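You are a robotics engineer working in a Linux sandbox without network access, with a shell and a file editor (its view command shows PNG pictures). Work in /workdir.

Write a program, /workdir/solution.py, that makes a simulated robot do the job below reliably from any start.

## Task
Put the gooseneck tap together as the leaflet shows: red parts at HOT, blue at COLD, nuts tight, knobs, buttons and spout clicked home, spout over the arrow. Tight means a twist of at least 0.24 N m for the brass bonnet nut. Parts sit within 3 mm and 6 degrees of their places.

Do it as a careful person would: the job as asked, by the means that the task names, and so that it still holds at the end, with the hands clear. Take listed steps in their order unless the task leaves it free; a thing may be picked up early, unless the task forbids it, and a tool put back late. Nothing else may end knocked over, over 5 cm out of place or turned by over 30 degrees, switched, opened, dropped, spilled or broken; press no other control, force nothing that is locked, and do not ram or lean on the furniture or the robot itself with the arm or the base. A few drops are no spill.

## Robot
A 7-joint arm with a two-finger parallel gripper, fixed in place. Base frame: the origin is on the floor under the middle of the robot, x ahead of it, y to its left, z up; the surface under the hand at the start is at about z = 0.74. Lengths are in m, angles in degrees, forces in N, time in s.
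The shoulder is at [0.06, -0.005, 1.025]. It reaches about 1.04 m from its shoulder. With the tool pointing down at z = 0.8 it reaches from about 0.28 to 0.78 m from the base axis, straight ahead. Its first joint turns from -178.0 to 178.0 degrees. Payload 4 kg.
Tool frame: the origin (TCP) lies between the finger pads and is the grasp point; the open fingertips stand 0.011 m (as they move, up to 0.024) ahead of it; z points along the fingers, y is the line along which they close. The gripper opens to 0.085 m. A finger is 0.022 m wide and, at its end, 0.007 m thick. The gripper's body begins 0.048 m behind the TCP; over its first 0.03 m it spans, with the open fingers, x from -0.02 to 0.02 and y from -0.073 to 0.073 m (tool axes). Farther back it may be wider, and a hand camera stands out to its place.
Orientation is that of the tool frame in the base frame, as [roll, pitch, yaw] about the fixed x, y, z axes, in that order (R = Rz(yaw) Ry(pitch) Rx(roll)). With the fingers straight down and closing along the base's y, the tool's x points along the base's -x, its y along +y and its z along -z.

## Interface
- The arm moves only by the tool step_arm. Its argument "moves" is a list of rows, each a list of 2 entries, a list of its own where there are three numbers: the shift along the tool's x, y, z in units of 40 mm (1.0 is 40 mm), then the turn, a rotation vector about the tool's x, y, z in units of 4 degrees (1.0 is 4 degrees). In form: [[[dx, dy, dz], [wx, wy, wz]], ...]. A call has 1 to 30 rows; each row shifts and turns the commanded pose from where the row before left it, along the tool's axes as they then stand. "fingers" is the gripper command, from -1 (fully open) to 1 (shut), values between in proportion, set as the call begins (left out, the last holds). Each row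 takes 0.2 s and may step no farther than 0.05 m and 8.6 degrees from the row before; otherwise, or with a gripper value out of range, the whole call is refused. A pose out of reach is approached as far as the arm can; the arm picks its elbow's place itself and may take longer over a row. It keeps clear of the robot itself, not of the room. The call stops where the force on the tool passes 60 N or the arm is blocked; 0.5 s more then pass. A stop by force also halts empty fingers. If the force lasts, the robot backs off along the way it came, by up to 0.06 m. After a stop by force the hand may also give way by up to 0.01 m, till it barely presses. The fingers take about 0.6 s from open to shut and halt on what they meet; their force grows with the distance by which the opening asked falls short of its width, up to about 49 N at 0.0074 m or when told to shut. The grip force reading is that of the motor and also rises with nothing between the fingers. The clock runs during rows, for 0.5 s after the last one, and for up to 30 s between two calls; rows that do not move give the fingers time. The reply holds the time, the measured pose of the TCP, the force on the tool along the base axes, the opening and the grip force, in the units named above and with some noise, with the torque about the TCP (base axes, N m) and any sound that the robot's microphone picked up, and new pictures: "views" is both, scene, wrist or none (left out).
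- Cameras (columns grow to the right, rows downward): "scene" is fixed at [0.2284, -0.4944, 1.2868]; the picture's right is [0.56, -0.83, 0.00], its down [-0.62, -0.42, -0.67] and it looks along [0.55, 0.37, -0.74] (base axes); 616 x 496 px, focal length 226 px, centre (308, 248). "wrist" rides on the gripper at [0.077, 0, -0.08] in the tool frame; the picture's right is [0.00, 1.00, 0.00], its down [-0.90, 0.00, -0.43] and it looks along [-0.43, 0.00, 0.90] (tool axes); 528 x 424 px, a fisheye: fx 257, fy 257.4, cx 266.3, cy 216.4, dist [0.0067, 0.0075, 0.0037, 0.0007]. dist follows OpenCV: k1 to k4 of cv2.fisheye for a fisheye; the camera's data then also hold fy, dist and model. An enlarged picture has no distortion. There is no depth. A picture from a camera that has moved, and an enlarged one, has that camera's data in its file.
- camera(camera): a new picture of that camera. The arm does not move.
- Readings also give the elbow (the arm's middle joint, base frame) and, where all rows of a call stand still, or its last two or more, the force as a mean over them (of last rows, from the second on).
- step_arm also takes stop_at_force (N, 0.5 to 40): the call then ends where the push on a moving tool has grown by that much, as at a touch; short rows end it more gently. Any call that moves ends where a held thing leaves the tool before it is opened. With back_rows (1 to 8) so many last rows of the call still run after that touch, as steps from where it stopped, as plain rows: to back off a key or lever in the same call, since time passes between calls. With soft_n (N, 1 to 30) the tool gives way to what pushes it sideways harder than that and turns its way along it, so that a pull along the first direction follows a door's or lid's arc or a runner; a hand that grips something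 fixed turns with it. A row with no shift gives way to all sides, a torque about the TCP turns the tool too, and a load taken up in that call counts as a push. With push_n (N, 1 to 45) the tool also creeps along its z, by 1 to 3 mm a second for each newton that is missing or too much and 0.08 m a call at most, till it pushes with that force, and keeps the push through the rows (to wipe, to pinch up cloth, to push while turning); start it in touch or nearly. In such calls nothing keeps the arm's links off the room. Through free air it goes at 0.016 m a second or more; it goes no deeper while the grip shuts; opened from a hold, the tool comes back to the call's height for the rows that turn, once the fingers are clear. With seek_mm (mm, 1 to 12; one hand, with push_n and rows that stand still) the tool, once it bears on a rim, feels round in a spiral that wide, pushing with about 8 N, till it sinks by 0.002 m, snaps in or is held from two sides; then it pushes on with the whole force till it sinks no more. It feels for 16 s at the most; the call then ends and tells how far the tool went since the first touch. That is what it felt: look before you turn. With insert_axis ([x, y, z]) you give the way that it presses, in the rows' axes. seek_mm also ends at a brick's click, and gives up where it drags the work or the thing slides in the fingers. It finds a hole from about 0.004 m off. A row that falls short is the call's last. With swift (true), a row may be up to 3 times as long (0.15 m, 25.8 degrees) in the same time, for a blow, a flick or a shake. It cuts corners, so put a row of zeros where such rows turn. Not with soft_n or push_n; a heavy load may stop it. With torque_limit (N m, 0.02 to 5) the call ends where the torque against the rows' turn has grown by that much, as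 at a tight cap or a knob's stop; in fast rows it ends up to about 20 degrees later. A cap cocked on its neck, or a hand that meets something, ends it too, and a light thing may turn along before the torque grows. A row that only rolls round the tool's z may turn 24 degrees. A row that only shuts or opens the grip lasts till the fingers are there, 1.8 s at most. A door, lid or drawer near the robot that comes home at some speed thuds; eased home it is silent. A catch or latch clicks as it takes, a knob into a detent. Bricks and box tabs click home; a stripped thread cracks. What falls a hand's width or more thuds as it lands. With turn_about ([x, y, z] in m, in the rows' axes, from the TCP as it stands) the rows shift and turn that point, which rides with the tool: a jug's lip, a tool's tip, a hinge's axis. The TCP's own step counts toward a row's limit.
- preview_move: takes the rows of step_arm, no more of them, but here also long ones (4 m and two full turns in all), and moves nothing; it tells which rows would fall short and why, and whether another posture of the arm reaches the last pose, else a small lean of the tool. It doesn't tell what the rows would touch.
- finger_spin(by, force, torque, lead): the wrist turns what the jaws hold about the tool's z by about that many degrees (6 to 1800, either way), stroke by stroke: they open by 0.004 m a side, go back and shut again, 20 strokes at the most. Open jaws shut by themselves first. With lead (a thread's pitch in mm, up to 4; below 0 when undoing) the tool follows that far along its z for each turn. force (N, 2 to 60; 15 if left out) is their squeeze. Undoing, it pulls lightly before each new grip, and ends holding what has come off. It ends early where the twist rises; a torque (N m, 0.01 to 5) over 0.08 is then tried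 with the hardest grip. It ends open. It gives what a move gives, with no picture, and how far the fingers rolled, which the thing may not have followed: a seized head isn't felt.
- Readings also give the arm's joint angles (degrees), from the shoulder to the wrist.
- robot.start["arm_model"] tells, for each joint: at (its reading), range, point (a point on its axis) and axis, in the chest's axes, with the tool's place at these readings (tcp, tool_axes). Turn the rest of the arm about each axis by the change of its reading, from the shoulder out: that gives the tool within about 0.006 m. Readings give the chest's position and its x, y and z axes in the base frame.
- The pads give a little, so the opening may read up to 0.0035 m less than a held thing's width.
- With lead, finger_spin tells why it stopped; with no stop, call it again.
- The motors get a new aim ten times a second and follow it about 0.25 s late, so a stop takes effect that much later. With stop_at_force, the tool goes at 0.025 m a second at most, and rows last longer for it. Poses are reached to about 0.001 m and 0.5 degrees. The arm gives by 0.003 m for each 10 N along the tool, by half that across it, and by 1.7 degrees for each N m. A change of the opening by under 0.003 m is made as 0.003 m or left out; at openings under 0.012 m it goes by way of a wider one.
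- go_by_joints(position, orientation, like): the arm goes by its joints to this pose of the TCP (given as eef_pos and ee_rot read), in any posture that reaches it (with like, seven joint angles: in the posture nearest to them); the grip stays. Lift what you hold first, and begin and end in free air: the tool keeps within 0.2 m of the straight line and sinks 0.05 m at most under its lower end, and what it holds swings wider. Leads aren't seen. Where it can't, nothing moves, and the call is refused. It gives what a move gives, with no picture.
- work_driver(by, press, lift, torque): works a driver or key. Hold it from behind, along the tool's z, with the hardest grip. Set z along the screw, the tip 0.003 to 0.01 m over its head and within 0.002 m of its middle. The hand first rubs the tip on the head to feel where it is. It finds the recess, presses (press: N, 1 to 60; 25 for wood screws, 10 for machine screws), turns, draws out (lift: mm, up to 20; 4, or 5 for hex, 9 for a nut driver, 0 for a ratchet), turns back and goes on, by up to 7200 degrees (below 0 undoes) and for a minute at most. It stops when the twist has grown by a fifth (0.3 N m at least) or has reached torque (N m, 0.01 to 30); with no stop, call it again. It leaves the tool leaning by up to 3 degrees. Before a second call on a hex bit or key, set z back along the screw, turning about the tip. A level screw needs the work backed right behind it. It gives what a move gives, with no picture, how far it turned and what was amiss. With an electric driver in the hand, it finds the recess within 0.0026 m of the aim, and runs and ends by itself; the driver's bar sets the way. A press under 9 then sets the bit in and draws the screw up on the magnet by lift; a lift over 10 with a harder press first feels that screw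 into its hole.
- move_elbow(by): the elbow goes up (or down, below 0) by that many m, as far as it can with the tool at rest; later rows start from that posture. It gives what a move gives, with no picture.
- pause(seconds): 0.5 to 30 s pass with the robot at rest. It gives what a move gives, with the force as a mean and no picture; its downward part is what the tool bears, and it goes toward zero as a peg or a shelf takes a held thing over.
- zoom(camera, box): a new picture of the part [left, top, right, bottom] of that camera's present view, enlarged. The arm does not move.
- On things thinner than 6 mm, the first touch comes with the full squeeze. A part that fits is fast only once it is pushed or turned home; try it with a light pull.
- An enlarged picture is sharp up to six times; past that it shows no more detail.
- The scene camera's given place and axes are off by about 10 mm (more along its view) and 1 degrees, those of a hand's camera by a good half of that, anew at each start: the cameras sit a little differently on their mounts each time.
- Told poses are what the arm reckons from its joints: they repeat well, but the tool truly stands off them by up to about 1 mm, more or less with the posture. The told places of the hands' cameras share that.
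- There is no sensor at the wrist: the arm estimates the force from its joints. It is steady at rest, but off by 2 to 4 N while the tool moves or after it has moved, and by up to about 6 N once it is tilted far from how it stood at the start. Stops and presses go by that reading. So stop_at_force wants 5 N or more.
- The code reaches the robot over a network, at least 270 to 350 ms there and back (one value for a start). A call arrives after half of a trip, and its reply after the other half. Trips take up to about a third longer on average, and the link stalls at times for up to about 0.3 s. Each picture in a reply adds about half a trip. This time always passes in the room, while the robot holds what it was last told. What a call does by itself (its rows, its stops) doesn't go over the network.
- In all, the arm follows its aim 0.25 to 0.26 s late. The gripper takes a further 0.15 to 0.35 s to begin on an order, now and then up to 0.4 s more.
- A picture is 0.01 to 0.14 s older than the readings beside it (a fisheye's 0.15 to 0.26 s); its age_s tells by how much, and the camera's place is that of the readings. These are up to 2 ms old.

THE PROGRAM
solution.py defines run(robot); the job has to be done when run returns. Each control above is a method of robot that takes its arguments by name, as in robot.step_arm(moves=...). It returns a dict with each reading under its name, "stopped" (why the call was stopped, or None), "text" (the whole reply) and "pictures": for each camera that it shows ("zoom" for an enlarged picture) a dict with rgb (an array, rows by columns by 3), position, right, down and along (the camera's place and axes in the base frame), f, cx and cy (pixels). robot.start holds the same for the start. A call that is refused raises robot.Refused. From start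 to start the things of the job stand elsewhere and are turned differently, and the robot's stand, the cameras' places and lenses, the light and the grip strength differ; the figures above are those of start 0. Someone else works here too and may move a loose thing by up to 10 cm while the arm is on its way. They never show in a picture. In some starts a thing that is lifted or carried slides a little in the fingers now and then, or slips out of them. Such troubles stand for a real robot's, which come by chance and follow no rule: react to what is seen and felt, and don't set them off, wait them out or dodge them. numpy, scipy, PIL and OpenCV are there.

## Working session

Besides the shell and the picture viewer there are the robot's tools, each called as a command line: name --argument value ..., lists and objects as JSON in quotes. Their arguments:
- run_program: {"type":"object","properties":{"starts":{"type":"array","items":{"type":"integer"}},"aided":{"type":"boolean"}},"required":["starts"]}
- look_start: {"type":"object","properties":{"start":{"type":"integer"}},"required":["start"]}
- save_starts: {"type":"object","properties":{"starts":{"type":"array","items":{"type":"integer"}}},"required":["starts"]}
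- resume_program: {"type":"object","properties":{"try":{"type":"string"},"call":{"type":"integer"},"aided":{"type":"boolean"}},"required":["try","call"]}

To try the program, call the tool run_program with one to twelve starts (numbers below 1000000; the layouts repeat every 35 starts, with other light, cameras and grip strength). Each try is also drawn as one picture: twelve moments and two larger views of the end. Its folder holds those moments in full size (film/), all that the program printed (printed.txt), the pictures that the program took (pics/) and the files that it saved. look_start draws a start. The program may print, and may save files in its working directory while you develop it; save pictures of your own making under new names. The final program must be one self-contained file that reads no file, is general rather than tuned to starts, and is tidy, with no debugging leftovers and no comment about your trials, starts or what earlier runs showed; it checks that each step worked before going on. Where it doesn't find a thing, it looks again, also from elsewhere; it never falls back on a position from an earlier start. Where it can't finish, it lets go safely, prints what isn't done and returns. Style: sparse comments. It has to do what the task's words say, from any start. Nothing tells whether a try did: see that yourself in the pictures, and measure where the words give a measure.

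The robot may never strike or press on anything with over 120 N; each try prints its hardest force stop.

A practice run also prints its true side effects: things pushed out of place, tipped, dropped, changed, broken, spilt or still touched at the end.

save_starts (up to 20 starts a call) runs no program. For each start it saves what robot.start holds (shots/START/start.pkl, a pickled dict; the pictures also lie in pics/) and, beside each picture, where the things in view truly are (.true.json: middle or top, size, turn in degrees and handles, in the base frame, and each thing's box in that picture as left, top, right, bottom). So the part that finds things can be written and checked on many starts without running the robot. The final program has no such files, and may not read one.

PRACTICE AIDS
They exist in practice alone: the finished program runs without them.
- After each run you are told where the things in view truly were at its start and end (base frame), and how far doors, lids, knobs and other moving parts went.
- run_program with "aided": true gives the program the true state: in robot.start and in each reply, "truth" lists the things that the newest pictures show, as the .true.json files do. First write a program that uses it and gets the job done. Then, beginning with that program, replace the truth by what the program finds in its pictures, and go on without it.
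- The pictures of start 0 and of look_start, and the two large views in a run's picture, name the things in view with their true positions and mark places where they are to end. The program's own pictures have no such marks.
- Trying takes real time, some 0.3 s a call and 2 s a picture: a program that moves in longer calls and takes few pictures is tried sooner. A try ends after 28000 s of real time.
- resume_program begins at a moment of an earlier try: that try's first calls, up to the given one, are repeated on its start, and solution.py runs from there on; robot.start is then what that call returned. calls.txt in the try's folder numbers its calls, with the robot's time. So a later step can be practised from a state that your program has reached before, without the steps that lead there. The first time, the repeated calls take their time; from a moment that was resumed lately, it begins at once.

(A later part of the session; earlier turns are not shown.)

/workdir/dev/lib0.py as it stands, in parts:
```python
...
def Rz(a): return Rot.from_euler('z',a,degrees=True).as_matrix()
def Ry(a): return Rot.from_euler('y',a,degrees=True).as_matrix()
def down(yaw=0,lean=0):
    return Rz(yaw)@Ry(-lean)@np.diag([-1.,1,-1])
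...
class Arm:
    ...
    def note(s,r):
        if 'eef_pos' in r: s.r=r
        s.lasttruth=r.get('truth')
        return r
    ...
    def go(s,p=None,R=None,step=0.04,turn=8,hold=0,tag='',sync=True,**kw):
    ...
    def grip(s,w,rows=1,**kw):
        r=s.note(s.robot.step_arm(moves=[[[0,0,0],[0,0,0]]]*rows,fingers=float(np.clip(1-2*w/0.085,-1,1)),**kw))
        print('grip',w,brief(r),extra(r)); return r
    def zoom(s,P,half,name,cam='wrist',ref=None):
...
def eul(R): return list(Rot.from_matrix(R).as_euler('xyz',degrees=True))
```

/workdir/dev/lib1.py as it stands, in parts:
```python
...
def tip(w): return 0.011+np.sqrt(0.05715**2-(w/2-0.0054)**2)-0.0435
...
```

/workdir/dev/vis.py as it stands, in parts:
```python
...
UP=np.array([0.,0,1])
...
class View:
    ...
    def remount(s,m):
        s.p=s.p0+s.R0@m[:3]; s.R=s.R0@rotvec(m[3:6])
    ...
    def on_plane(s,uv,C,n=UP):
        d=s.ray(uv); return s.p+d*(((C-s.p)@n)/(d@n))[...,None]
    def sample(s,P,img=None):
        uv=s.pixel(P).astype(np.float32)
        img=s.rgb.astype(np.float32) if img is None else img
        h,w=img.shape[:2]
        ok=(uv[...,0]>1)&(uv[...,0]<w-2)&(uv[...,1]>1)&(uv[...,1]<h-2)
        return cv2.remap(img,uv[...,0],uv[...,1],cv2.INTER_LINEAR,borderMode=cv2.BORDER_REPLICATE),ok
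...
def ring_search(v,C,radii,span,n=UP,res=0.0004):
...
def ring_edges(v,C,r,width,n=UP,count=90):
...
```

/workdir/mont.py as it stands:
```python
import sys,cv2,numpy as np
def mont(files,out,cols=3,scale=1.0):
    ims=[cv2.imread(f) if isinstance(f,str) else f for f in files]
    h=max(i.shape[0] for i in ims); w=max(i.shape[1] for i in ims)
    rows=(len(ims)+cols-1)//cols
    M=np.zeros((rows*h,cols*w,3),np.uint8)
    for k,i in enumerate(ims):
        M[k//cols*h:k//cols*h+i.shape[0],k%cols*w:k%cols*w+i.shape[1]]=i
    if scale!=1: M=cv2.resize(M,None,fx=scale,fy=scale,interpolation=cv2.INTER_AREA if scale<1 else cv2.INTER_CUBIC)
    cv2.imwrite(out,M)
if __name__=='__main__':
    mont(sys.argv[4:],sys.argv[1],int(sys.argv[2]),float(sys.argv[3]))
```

```bash
cd /workdir && D=runs/015_start0; head -20 $D/printed.txt | cut -c1-250; python3 mont.py tmp/a.png 4 0.75 $D/h0.png $D/s1.png $D/h1.png $D/h5.png $D/s5.png $(ls $D/pics/*wrist.png)
```

```text
grip 0.045 t=332.2 p=[0.6093,-0.2498,0.8847] r=[180.0,47.0,110.1] F=[1.0,0.6,1.4] T=[0.04,0.18,-0.42] w=0.0451 g=0.0 st=None mean force: [0.84, 0.71, 1.53]
   TRUE gooseneck spout [0.555, -0.25, 0.884] yaw -90.0 tilt 3 [0.79, 0.977]
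 go [ 0.5917 -0.2017  0.9525] -> t=334.1 p=[0.591,-0.202,0.9526] r=[179.9,47.0,110.1] F=[2.8,-0.1,-0.6] T=[0.04,0.47,-0.49] w=0.0451 g=0.1 st=None 
 go [ 0.5917 -0.2017  1.0725] -> t=335.7 p=[0.591,-0.2017,1.0728] r=[179.9,46.9,110.1] F=[0.1,-0.7,0.5] T=[-0.05,0.24,-0.2] w=0.0451 g=0.2 st=None 
   TRUE gooseneck spout [0.555, -0.25, 0.884] yaw -90.0 tilt 3 [0.79, 0.977]
[-16.8, 29.9, 14.9, 70.0, -7.4, 81.1, 30.8]
 go [ 0.6097 -0.2496  1.    ] -> t=348.6 p=[0.6094,-0.2495,0.9994] r=[180.0,0.1,-0.1] F=[0.0,-1.7,0.7] T=[0.2,0.02,0.14] w=0.0451 g=0.0 st=None mean force: [0.65, -1.38, 1.09]
 go [ 0.6117 -0.2496  0.915 ] -> t=355.0 p=[0.6114,-0.2497,0.9147] r=[180.0,0.1,-0.1] F=[1.2,0.4,2.2] T=[-0.06,0.33,0.07] w=0.0451 g=0.0 st=None mean force: [1.1, 0.31, 2.26]
   TRUE gooseneck spout [0.555, -0.25, 0.884] yaw -90.0 tilt 3 [0.79, 0.977]
 go [ 0.6114 -0.2497  0.9177] -> t=357.2 p=[0.6115,-0.2497,0.9168] r=[180.0,0.1,-0.1] F=[1.3,-0.6,2.0] T=[0.1,0.32,0.01] w=0.0451 g=0.1 st=None 
grip 0 t=358.8 p=[0.6114,-0.2496,0.9174] r=[180.0,0.1,-0.1] F=[0.1,-0.8,1.5] T=[0.2,0.14,-0.01] w=0.0189 g=48.5 st=None mean force: [0.31, -0.73, 1.69]
   TRUE gooseneck spout [0.555, -0.25, 0.884] yaw -90.0 tilt 3 [0.79, 0.977]
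push 15 t=362.1 p=[0.6117,-0.2498,0.9167] r=[-180.0,0.3,-0.1] F=[-2.3,-0.5,15.4] T=[0.38,0.5,-0.02] w=0.0189 g=49.2 st=None mean force: [-1.88, -0.68, 13.41]
   TRUE gooseneck spout [0.555, -0.25, 0.883] yaw -90.0 tilt 3 [0.79, 0.977]
push 25 t=365.0 p=[0.613,-0.25,0.9164] r=[-180.0,0.1,-0.1] F=[-2.3,0.8,24.0] T=[0.25,0.61,0.1] w=0.0189 g=48.9 st=None mean force: [-2.34, 0.23, 23.31]
   TRUE gooseneck spout [0.556, -0.25, 0.883] yaw -90.0 tilt 2 [0.791, 0.976]
push 30 t=367.9 p=[0.6159,-0.2497,0.9154] r=[179.8,-0.5,0.1] F=[-0.3,1.1,30.7] T=[0.21,0.65,0.17] w=0.0189 g=49.3 st=None mean force: [-0.65, 1.19, 28.9] ## heard: snap
   TRUE gooseneck spout [0.558, -0.25, 0.885] yaw -90.0 tilt 0 [0.794, 0.975]
push 30 t=371.6 p=[0.6167,-0.2498,0.9027] r=[179.9,-1.1,0.0] F=[-1.6,0.8,37.4] T=[0.45,0.41,0.06] w=0.0189 g=48.8 st=None mean force: [-2.09, 2.76, 37.55]
   TRUE gooseneck spout [0.558, -0.25, 0.885] yaw -90.0 tilt 0 [0.794, 0.975]
```

View /workdir/tmp/a.png

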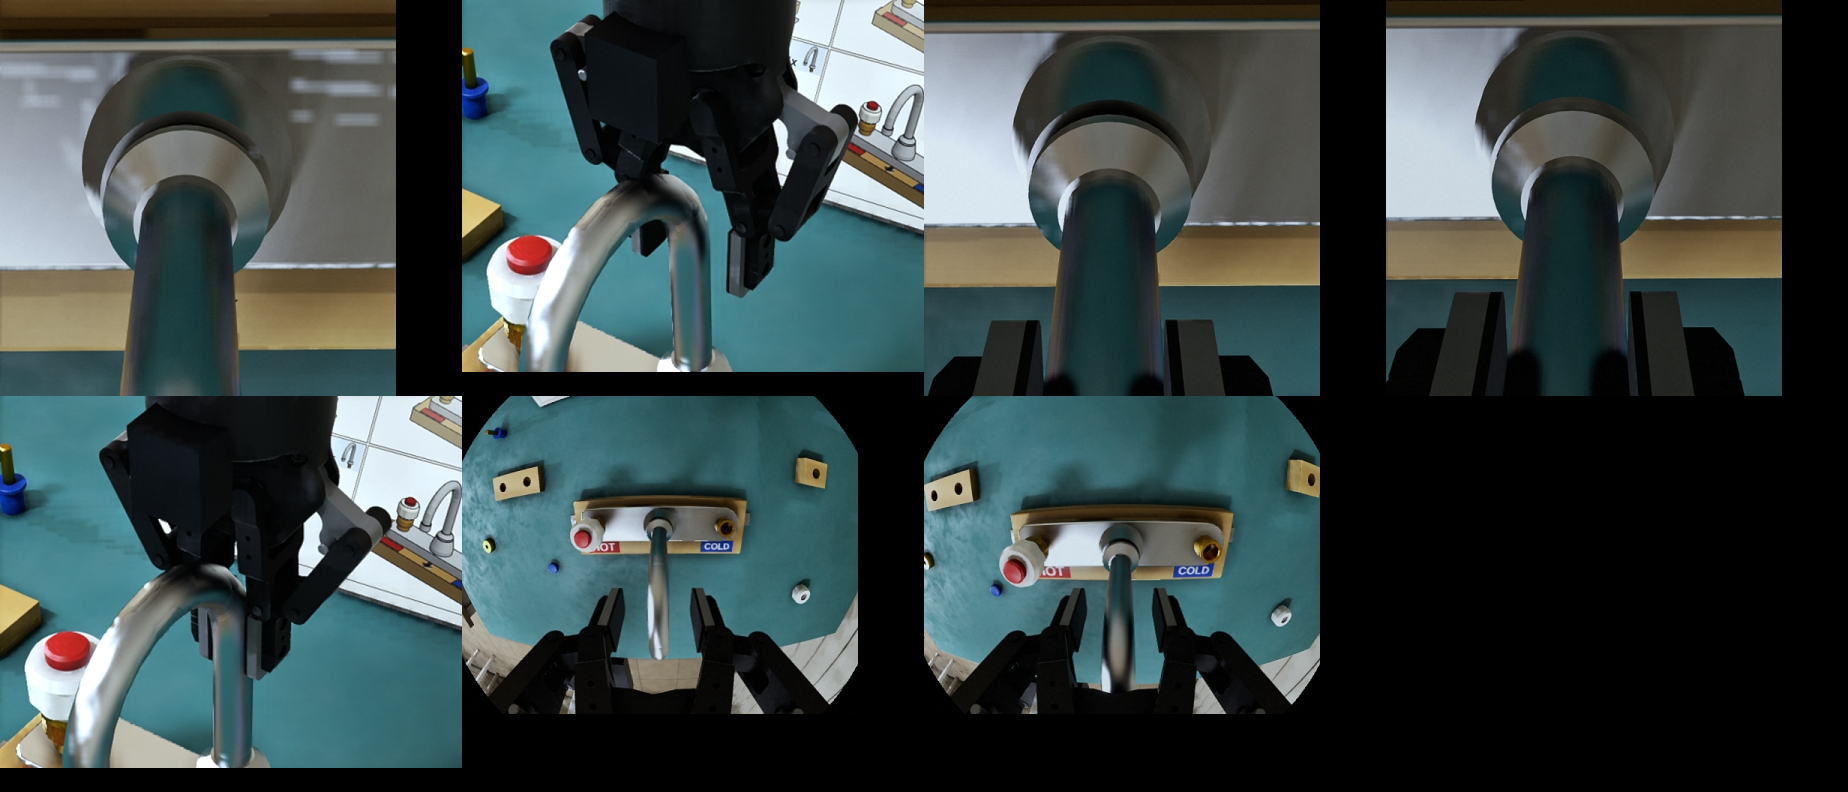

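```bash
cd /workdir && ls runs/003_start0/*.png | tr '\n' ' '; D=runs/003_start0; python3 mont.py tmp/a.png 5 0.7 $D/cart_a.png $D/nut_a.png $D/knob_a.png $D/button_a.png $D/collar_a.png $D/cart_b.png $D/nut_b.png $D/knob_b.png $D/button_b.png $D/collar_b.png $D/cart_c.png $D/nut_c.png $D/knob_c.png $D/button_c.png $D/collar_c.png; cat dev/e2.py | head -60
```

```text
runs/003_start0/body.png runs/003_start0/button_a.png runs/003_start0/button_c.png runs/003_start0/cart_a.png runs/003_start0/cart_b.png runs/003_start0/cart_c.png runs/003_start0/collar_a.png runs/003_start0/collar_c.png runs/003_start0/film.png runs/003_start0/knob_a.png runs/003_start0/knob_b.png runs/003_start0/knob_c.png runs/003_start0/nut_a.png runs/003_start0/nut_b.png runs/003_start0/nut_c.png def eul(R): return list(Rot.from_matrix(R).as_euler('xyz',degrees=True))
def run(robot):
    a=Arm(robot)
    r=a.note(robot.go_by_joints(position=[0.5,-0.2,1.0],orientation=eul(down(180)),like=[20,20,0,80,0,80,0])); print(r['text'])
    a.go([0.5,-0.25,0.9],down(235),views='both')
    a.zoom([0.5,-0.25,1.0],0.15,'g1','scene')
    a.go([0.5,-0.25,0.9],down(145))
    a.zoom([0.5,-0.25,1.0],0.15,'g2','scene')
    r=a.go([0.62,-0.2,0.92],down(180),views='both'); print(r['text'])
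    a.zoom([0.63,-0.2,0.79],0.13,'body1')
    for i,y in enumerate([-0.1,-0.2,-0.3]):
        a.go([0.635,y,0.88],down(180),hold=2)
        a.zoom([0.635,y,0.8],0.03,f'seat{i}')
        a.go([0.635,y,0.88],down(180+90),hold=2)
        a.zoom([0.635,y,0.8],0.03,f'seatb{i}')
    a.go([0.55,-0.3,1.05],down(180))
    a.go([0.6,-0.5,1.05],down(180),views='wrist')
    a.zoom([0.667,-0.55,0.85],0.1,'sp1')
    a.go([0.6,-0.45,1.0],down(90),views='wrist')
    a.zoom([0.667,-0.55,0.85],0.12,'sp2')
    a.go([0.62,-0.38,0.95],Rz(90)@down(0,-10)@Ry(0),views='wrist')
    a.zoom([0.667,-0.55,0.85],0.12,'sp3')
    a.go([0.55,-0.3,1.05],down(180))
    a.grip(0.02,views='wrist')
    for w in (0.04,0.03,0.025,0.0): a.grip(w)[ WARN:0@0.063] global loadsave.cpp:275 findDecoder imread_('runs/003_start0/button_b.png'): can't open/read file: check file path/integrity
[ WARN:0@0.063] global loadsave.cpp:275 findDecoder imread_('runs/003_start0/collar_b.png'): can't open/read file: check file path/integrity
Traceback (most recent call last):
  File "/workdir/mont.py", line 12, in <module>
    mont(sys.argv[4:],sys.argv[1],int(sys.argv[2]),float(sys.argv[3]))
    ~~~~^^^^^^^^^^^^^^^^^^^^^^^^^^^^^^^^^^^^^^^^^^^^^^^^^^^^^^^^^^^^^^
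  File "/workdir/mont.py", line 4, in mont
    h=max(i.shape[0] for i in ims); w=max(i.shape[1] for i in ims)
  File "/workdir/mont.py", line 4, in <genexpr>
    h=max(i.shape[0] for i in ims); w=max(i.shape[1] for i in ims)
          ^^^^^^^
AttributeError: 'NoneType' object has no attribute 'shape'
```

View /workdir/tmp/a.png

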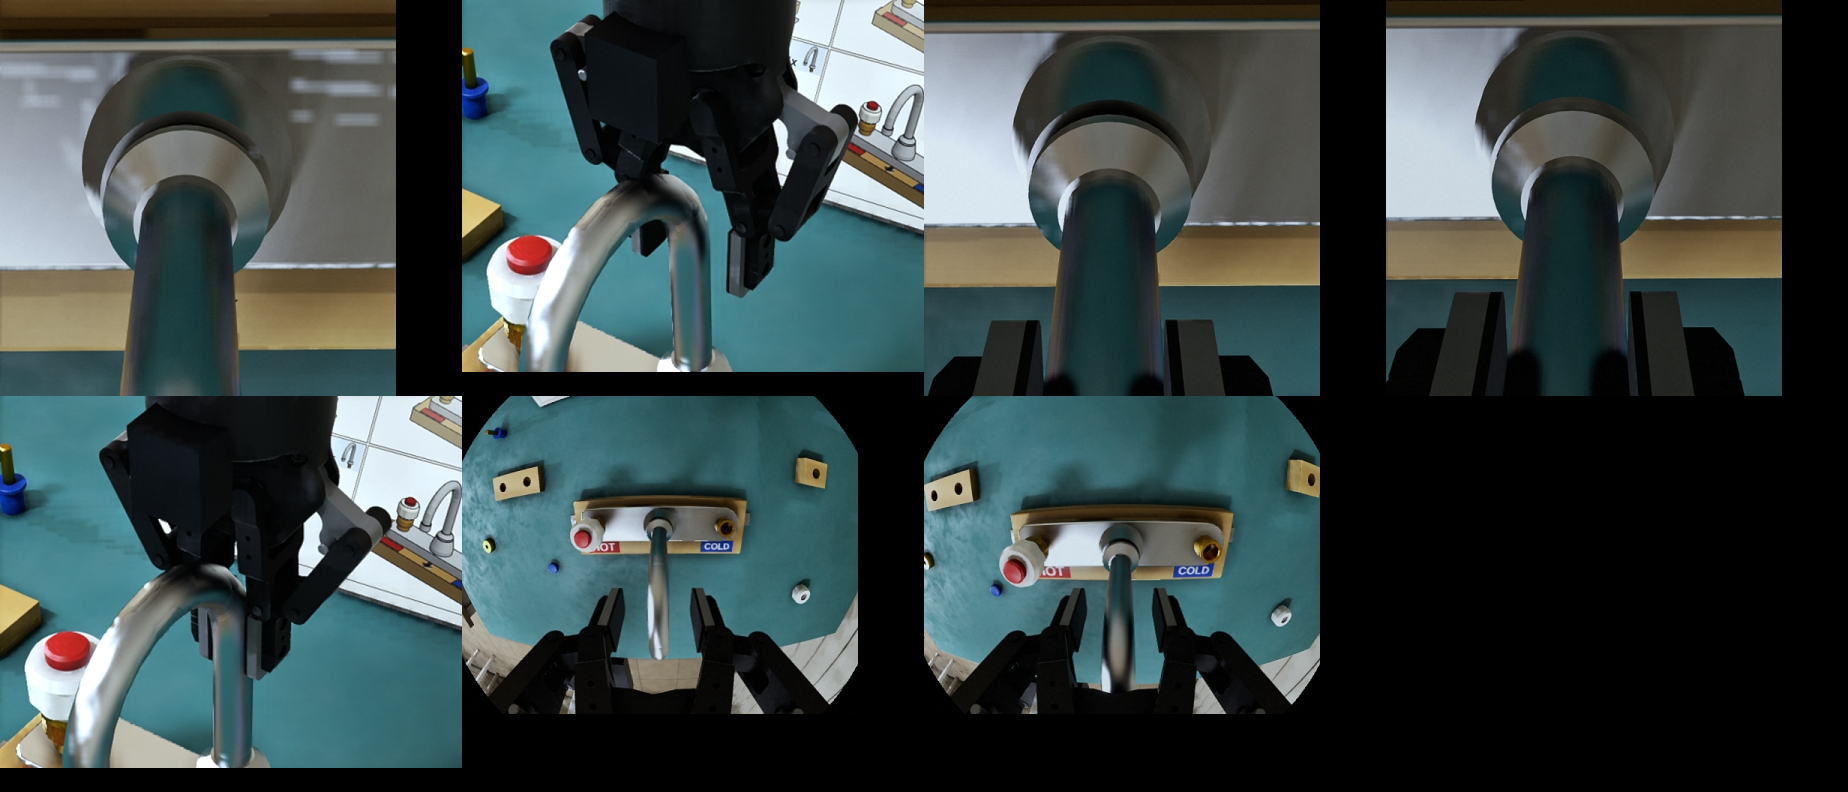

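```bash
cd /workdir && cat > dev/e11.py <<'E'
def run(robot):
    a=Arm(robot)
    def jump(P,R,like):
        r=a.note(robot.go_by_joints(position=list(P),orientation=eul(R),like=like)); a.p,a.R=np.array(P,float),R
    def side(name,C,hd,z=0.815,half=0.035,lean=60):
        C=np.array(C); u=Rz(hd)@[1,0,0]
        a.go(C*[1,1,0]+[0,0,0.97],down(hd,40))
        a.go(C*[1,1,0]+[0,0,z+0.05]+0.0*u,down(hd,25),hold=2); a.zoom(C,half,name+'_1')
        a.go(C*[1,1,0]+[0,0,z],down(hd,lean),hold=2); a.zoom(C,half,name+'_0')
        a.go(C*[1,1,0]+[0,0,0.97],down(hd,40))
    jump([0.5,0.1,1.0],down(-80,40),[25,30,0,80,60,60,60])
    side('cart',[0.474,0.106,0.766],-80)
    side('nut',[0.57,0.182,0.748],-70,half=0.025)
    side('seat',[0.61,-0.148,0.805],-70,z=0.86,half=0.025)
    side('tube',[0.61,-0.25,0.81],-60,z=0.87,half=0.027)
    side('collar',[0.739,-0.243,0.756],-90)
    side('button',[0.51,-0.015,0.747],-40-15,half=0.018)
    side('knob',[0.433,-0.608,0.755],-110)
    a.go([0.62,-0.42,0.97],down(-80,50)); a.go([0.67,-0.47,0.86],down(-90,65),hold=2,views='wrist')
    a.zoom([0.667,-0.55,0.84],0.11,'spout_0'); a.zoom([0.72,-0.55,0.78],0.03,'spout_1'); a.zoom([0.61,-0.55,0.84],0.03,'spout_2')
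    a.go([0.5,-0.3,1.05],down(-80,30))
    jump([0.5,-0.2,1.0],down(180),[20,20,0,80,0,80,0])
    cam=robot.start['pictures']['scene']
    for name,C,w,h in (('cart',[0.474,0.106],0.009,0.027),('nut',[0.57,0.182],0.036,0.003),('button',[0.51,-0.015],0.024,0.007),('knob',[0.433,-0.608],0.046,0.008),('collar',[0.739,-0.243],0.05,0.003)):
        G=np.array([C[0],C[1],0.74+h+tip(w)])
        a.go(G*[1,1,0]+[0,0,0.97],down(180),fingers=1-2*(w+0.02)/0.085); a.go(G+[0,0,0.03],hold=1); a.go(G,step=0.01,hold=2); a.grip(0)
        a.go(G*[1,1,0]+[0,0,0.97])
        P=cam['position']+0.22*np.array([0.72,0.35,-0.6])
        a.go([0.5,-0.3,1.1])
        for k,(hd,ln) in enumerate(((-130,60),(-130,85))):
            a.go(P,Rz(hd)@Ry(-ln)@Rz(180-hd)@down(0)@np.eye(3),hold=2); a.zoom(P+a.R[:,2]*0.03,0.04,f'{name}_u{k}','scene')
        a.go([0.5,-0.3,1.1],down(180)); a.go(G*[1,1,0]+[0,0,0.97]); a.go(G+[0,0,0.01]); a.go(G,step=0.005,hold=1); a.grip(w+0.02); a.go(G*[1,1,0]+[0,0,0.97])
E
cat dev/lib0.py dev/vis.py dev/lib1.py dev/e11.py > solution.py
```

```text
(no output)
```

run_program --starts '[0]' --aided true

```text
start 0: the program ran to its end; ended at 263 s after 130 calls; force stops 0; side effects: none; picture: runs/016_start0/film.png
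truly, at the start (base frame, m): red cartridge middle [0.474, 0.106, 0.766], turned 160.0 degrees; blue cartridge middle [0.816, 0.075, 0.766], turned -67.0 degrees; chrome spout collar middle [0.739, -0.243, 0.756], turned 83.0 degrees; brass bonnet nut middle [0.57, 0.182, 0.748], turned -159.0 degrees; brass bonnet nut middle [0.611, 0.084, 0.748], turned 141.0 degrees; white tap knob middle [0.59, -0.483, 0.755], turned -81.0 degrees; white tap knob middle [0.433, -0.608, 0.755], turned 152.0 degrees; red index button middle [0.546, 0.055, 0.747], turned 90.0 degrees; blue index button middle [0.51, -0.015, 0.747], turned -134.0 degrees; gooseneck spout middle [0.667, -0.55, 0.835], turned -90.0 degrees
truly, at the end (base frame, m): red cartridge middle [0.474, 0.106, 0.766], turned 160.0 degrees; blue cartridge middle [0.816, 0.075, 0.766], turned -67.0 degrees; chrome spout collar middle [0.739, -0.243, 0.756], turned 83.0 degrees; brass bonnet nut middle [0.57, 0.182, 0.748], turned -160.0 degrees; brass bonnet nut middle [0.611, 0.084, 0.748], turned 141.0 degrees; white tap knob middle [0.59, -0.483, 0.755], turned -81.0 degrees; white tap knob middle [0.436, -0.597, 0.755], turned 165.0 degrees; red index button middle [0.546, 0.055, 0.747], turned 90.0 degrees; blue index button middle [0.424, 0.017, 0.747], turned -147.0 degrees; gooseneck spout middle [0.667, -0.55, 0.835], turned -90.0 degrees; leaflet middle [0.961, -0.226, 0.873], turned -85.0 degrees
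0.0,0.1] F=[0.1,0.3,3.3] T=[0.01,0.1,0.14] w=0.0659 g=0.0 st=None mean force: [-0.88, -0.38, 2.59]
 go [ 0.433 -0.608  0.97 ] -> t=226.9 p=[0.4415,-0.5676,0.9869] r=[179.8,0.0,0.0] F=[1.2,-0.6,0.7] T=[-0.04,0.2,-0.03] w=0.0659 g=0.1 st=None 
 go [ 0.739 -0.243  0.97 ] -> t=230.9 p=[0.6902,-0.2682,0.9866] r=[179.7,-0.2,0.0] F=[1.4,-2.4,0.5] T=[0.22,0.19,-0.04] w=0.0699 g=0.0 st=None out of reach, approached as far as the arm can: row 10 (row 10: joint 4 at its end (1 is at the shoulder); short by 0.008 m and 0.0 degrees)
 go [ 0.739  -0.243   0.7942] -> t=233.2 p=[0.6913,-0.2688,0.8101] r=[179.7,-0.2,0.1] F=[0.6,-0.4,2.0] T=[0.01,0.02,0.17] w=0.0699 g=0.0 st=None 
 go [ 0.739  -0.243   0.7642] -> t=235.2 p=[0.6918,-0.2688,0.7809] r=[179.7,-0.2,0.1] F=[1.3,-0.8,0.9] T=[0.09,0.09,0.15] w=0.0699 g=0.1 st=None mean force: [1.05, -0.93, 0.84]
grip 0 t=237.2 p=[0.6919,-0.2688,0.7811] r=[179.7,-0.2,0.1] F=[1.2,-0.7,0.6] T=[0.06,0.06,0.15] w=0.0 g=40.0 st=None mean force: [1.21, -0.83, 0.64]
 go [ 0.739 -0.243  0.97 ] -> t=239.4 p=[0.6901,-0.2686,0.9863] r=[179.7,-0.3,0.1] F=[3.4,-1.1,-0.8] T=[0.13,0.45,-0.04] w=0.0 g=39.0 st=None 
 go [ 0.5 -0.3  1.1] -> t=242.0 p=[0.4504,-0.3244,1.115] r=[179.8,-0.4,0.1] F=[1.1,-0.2,-0.5] T=[-0.14,0.19,-0.04] w=0.0 g=40.0 st=None 
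 go [ 0.3868 -0.4174  1.1548] -> t=244.8 p=[0.3381,-0.4426,1.1699] r=[126.9,33.5,-17.2] F=[2.9,0.5,1.2] T=[0.03,0.34,-0.34] w=0.0 g=39.3 st=None mean force: [2.67, 0.21, 0.73]
 go [ 0.3868 -0.4174  1.1548] -> t=247.2 p=[0.3381,-0.4421,1.1702] r=[96.7,39.5,-35.5] F=[3.6,-0.2,0.5] T=[-0.11,0.51,-1.07] w=0.0 g=39.2 st=None mean force: [3.22, -0.06, 0.25]
 go [ 0.5 -0.3  1.1] -> t=250.9 p=[0.4507,-0.325,1.1156] r=[179.9,-0.5,0.2] F=[-0.3,-0.8,0.5] T=[0.07,0.04,0.07] w=0.0 g=38.9 st=None 
 go [ 0.739 -0.243  0.97 ] -> t=253.4 p=[0.69,-0.2687,0.9863] r=[179.8,-0.5,0.2] F=[-0.7,-0.9,0.9] T=[0.32,-0.11,0.12] w=0.0 g=39.1 st=None 
 go [ 0.739  -0.243   0.7742] -> t=256.3 p=[0.6917,-0.2691,0.7892] r=[179.8,-0.5,0.2] F=[1.4,0.3,1.0] T=[0.06,0.27,-0.13] w=0.0 g=39.2 st=None 
 go [ 0.739  -0.243   0.7642] -> t=258.6 p=[0.6918,-0.2693,0.7805] r=[179.8,-0.5,0.2] F=[-0.3,-1.1,1.4] T=[0.07,-0.01,0.17] w=0.0 g=39.6 st=None 
grip 0.07 t=260.4 p=[0.6917,-0.2692,0.7803] r=[179.8,-0.5,0.2] F=[-0.4,-1.2,1.3] T=[0.09,-0.01,0.18] w=0.0699 g=0.1 st=None mean force: [-0.36, -1.28, 1.33]
 go [ 0.739 -0.243  0.97 ] -> t=263.3 p=[0.6905,-0.2682,0.9851] r=[179.8,-0.5,0.2] F=[1.2,-0.2,1.6] T=[-0.07,0.27,-0.08] w=0.0699 g=0.1 st=None
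```

```bash
cd /workdir && D=runs/016_start0; python3 mont.py tmp/a.png 5 0.72 $D/{cart,nut,knob,button,collar}_0.png $D/{cart,nut,knob,button,collar}_1.png $D/seat_0.png $D/tube_0.png $D/spout_{0,1,2}.png; python3 mont.py tmp/b.png 4 0.6 $D/{cart,nut,knob,button}_u0.png $D/{cart,nut,knob,button}_u1.png;  grep -n "reach\|block\|left" $D/printed.txt | cut -c1-330; grep grip $D/printed.txt | cut -c1-150
```

```text
74: go [ 0.433 -0.608  0.97 ] -> t=197.0 p=[0.437,-0.5804,0.9697] r=[179.7,-0.3,0.1] F=[0.2,-0.6,1.4] T=[0.03,0.12,-0.1] w=0.0662 g=0.0 st=None out of reach, approached as far as the arm can: row 15 (row 15: joint 4 at its end (1 is at the shoulder); short by 0.027 m and 0.0 degrees)
78: go [ 0.433 -0.608  0.97 ] -> t=204.3 p=[0.4369,-0.5815,0.8369] r=[179.8,-0.2,0.2] F=[1.8,-2.6,0.7] T=[0.27,0.32,0.12] w=0.0296 g=34.4 st=stopped in row 3: the held thing left the tool; the commanded pose is now the meas stopped in row 3: the held thing left the tool; the commanded pose is now the measured one
83: go [ 0.433 -0.608  0.97 ] -> t=219.0 p=[0.4415,-0.5678,0.9865] r=[179.9,0.0,0.0] F=[0.9,-0.8,1.8] T=[-0.08,0.04,0.01] w=0.0296 g=33.8 st=None out of reach, approached as far as the arm can: row 8 (row 8: joint 4 at its end (1 is at the shoulder); short by 0.006 m and 0.0 degrees)
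88: go [ 0.739 -0.243  0.97 ] -> t=230.9 p=[0.6902,-0.2682,0.9866] r=[179.7,-0.2,0.0] F=[1.4,-2.4,0.5] T=[0.22,0.19,-0.04] w=0.0699 g=0.0 st=None out of reach, approached as far as the arm can: row 10 (row 10: joint 4 at its end (1 is at the shoulder); short by 0.008 m and 0.0 degrees)
grip 0 t=98.1 p=[0.4734,0.1057,0.7914] r=[179.8,-0.1,0.1] F=[0.2,0.9,1.1] T=[-0.15,-0.03,0.04] w=0.0089 g=49.1 st=None mean force: [0.27, 0.89, 1.09]
grip 0.028999999999999998 t=123.2 p=[0.4735,0.1057,0.7903] r=[179.9,-0.1,0.1] F=[0.3,-1.6,1.9] T=[0.23,0.18,0.04] w=0.0292 g=0.0 st=None mean force: [
grip 0 t=132.9 p=[0.5695,0.1813,0.7653] r=[179.9,-0.1,0.1] F=[0.2,0.4,-0.3] T=[-0.18,0.03,0.05] w=0.0355 g=49.0 st=None mean force: [-0.1, 0.47, 0.3]
grip 0.055999999999999994 t=157.0 p=[0.5698,0.1814,0.7652] r=[180.0,0.0,0.0] F=[1.0,-0.4,2.5] T=[-0.01,0.09,-0.01] w=0.0562 g=0.2 st=None mean force: 
grip 0 t=167.2 p=[0.5099,-0.0151,0.7706] r=[180.0,0.0,0.0] F=[1.0,-0.8,0.5] T=[0.14,0.27,0.11] w=0.0 g=39.3 st=None mean force: [1.05, -0.58, 0.27]
grip 0.044 t=188.6 p=[0.5105,-0.0159,0.7705] r=[179.7,-0.2,0.0] F=[1.1,-0.7,1.6] T=[0.01,0.21,0.17] w=0.0444 g=0.0 st=None mean force: [1.22, -0.59, 1
grip 0 t=203.1 p=[0.4386,-0.5827,0.7742] r=[179.7,-0.3,0.3] F=[0.5,0.2,6.9] T=[0.02,0.11,0.04] w=0.0296 g=33.9 st=None mean force: [0.94, -0.4, 6.78]
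grip 0.066 t=224.6 p=[0.4423,-0.5682,0.7868] r=[179.9,0.0,0.1] F=[0.1,0.3,3.3] T=[0.01,0.1,0.14] w=0.0659 g=0.0 st=None mean force: [-0.88, -0.38, 2.5
grip 0 t=237.2 p=[0.6919,-0.2688,0.7811] r=[179.7,-0.2,0.1] F=[1.2,-0.7,0.6] T=[0.06,0.06,0.15] w=0.0 g=40.0 st=None mean force: [1.21, -0.83, 0.64]
grip 0.07 t=260.4 p=[0.6917,-0.2692,0.7803] r=[179.8,-0.5,0.2] F=[-0.4,-1.2,1.3] T=[0.09,-0.01,0.18] w=0.0699 g=0.1 st=None mean force: [-0.36, -1.28,
```

View /workdir/tmp/a.png

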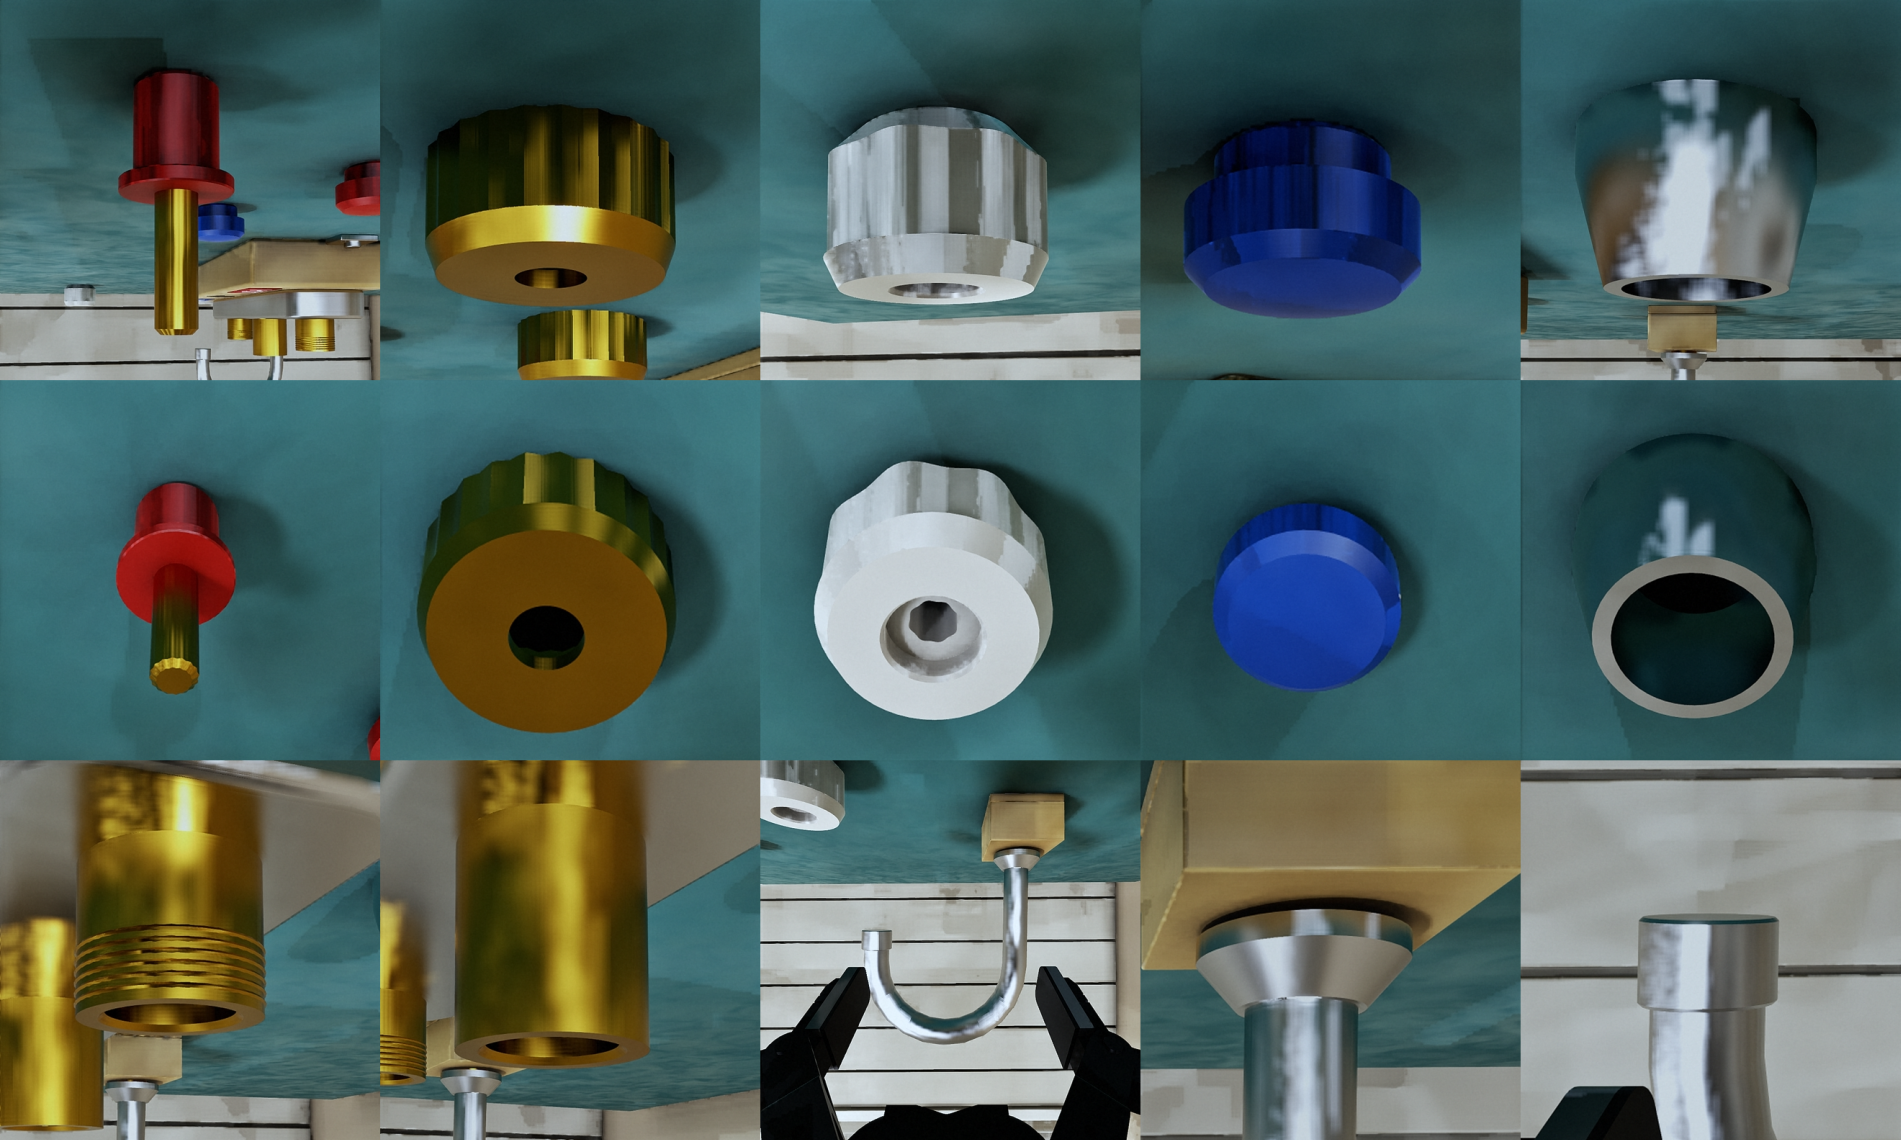

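View /workdir/tmp/b.png

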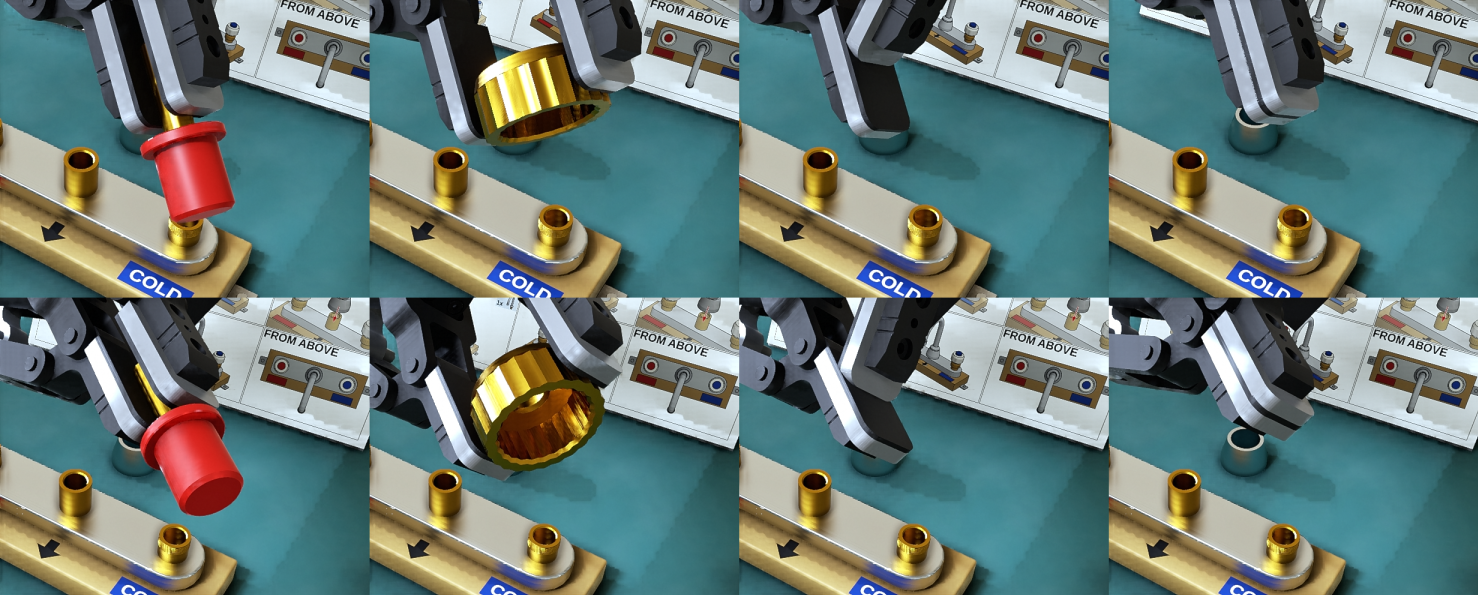

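```bash
cd /workdir && cat > dev/m7.py <<'E'
import sys,pickle; sys.path.insert(0,'dev'); sys.path.insert(0,'.')
from vis import *
from mont import mont
np.set_printoptions(precision=5,suppress=True,linewidth=200)
M=np.array([0.00364,0.00056,-0.00429,0.0114,-0.0032,0.0024])
def load(n):
    d=pickle.load(open(f'runs/016_start0/{n}.pkl','rb')); v=View(d['pic']); p,R=d['pose']; v.p0=p+R@[0.077,0,-0.081]; v.remount(M); return v
items=[('cart',[0.474,0.106,0.7635],[0.012],0.74,0.056),('nut',[0.57,0.182,0.757],[0.01663,0.00525],0.74,0.02),('knob',[0.433,-0.608,0.771],[0.02024,0.01013],0.74,0.035),('button',[0.51,-0.015,0.755],[0.01024],0.74,0.018),('collar',[0.739,-0.243,0.772],[0.0192,0.0156],0.74,0.036),('seat',[0.61,-0.148,0.814],[0.01353,0.01046],0.79,0.028),('tube',[0.61,-0.25,0.824],[0.015,0.01155],0.79,0.038)]
out=[]
def rect(v,c,z0,H,W):
    d=c-v.p; d[2]=0; d/=np.linalg.norm(d); a=np.cross(d,UP)
    res=max(H+0.004,2*W)/620
    x=np.arange(-310,310)*res; h=(600-np.arange(620))*res
    I,_=v.sample(c*[1,1,0]+x[None,:,None]*a+(z0+h)[:,None,None]*UP); I=np.ascontiguousarray(np.clip(255*(I/255)**0.7,0,255).astype(np.uint8)[...,::-1])
    for k in range(-100,100,5):
        u=int(310+k/1000/res); cv2.line(I,(u,0),(u,619),(0,255,255) if k%10==0 else (0,140,140),1); cv2.putText(I,str(k),(u+2,612),0,0.4,(255,255,255))
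        u=int(600-k/1000/res); cv2.line(I,(0,u),(619,u),(0,255,255) if k%10==0 else (0,140,140),1); cv2.putText(I,str(k),(2,u-2),0,0.4,(255,255,255))
    return I
for n,C,R,z0,H in items:
    v=load(n+'_1'); C=np.array(C)
    c,sc=ring_search(v,C,R,0.005)
    E=[ring_edges(v,c,r,0.0006) for r in R]
    f=lambda q:np.concatenate([np.linalg.norm(v.on_plane(e,q)-q,axis=1)-r for e,r in zip(E,R)])*1e3
    s=least_squares(f,c,loss='soft_l1',f_scale=0.05,x_scale=1e-3); print(n,c,round(sc,2),s.x)
    out.append(rect(load(n+'_0'),c,z0,H,R[0]*1.35))
out.append(rect(load('spout_1'),np.array([0.7195,-0.55,0]),0.76,0.035,0.022))
out.append(rect(load('spout_2'),np.array([0.6085,-0.55,0]),0.82,0.035,0.022))
mont(out,'tmp/a.png',3,1)
E
python3 dev/m7.py
```

```text
cart [0.4736 0.1072 0.7635] 0.69 [0.47359 0.10748 0.76422]
nut [0.5696 0.1816 0.757 ] 0.87 [0.56969 0.18177 0.75736]
knob [ 0.4326 -0.6068  0.771 ] 0.67 [ 0.43261 -0.60707  0.77072]
button [ 0.5092 -0.0146  0.755 ] 0.63 [ 0.50901 -0.01421  0.7553 ]
collar [ 0.7382 -0.2422  0.772 ] 0.94 [ 0.73814 -0.24288  0.77114]
seat [ 0.6096 -0.1464  0.814 ] 0.82 [ 0.60956 -0.14702  0.81331]
tube [ 0.6092 -0.2484  0.824 ] 0.8 [ 0.60923 -0.24854  0.82358]
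```

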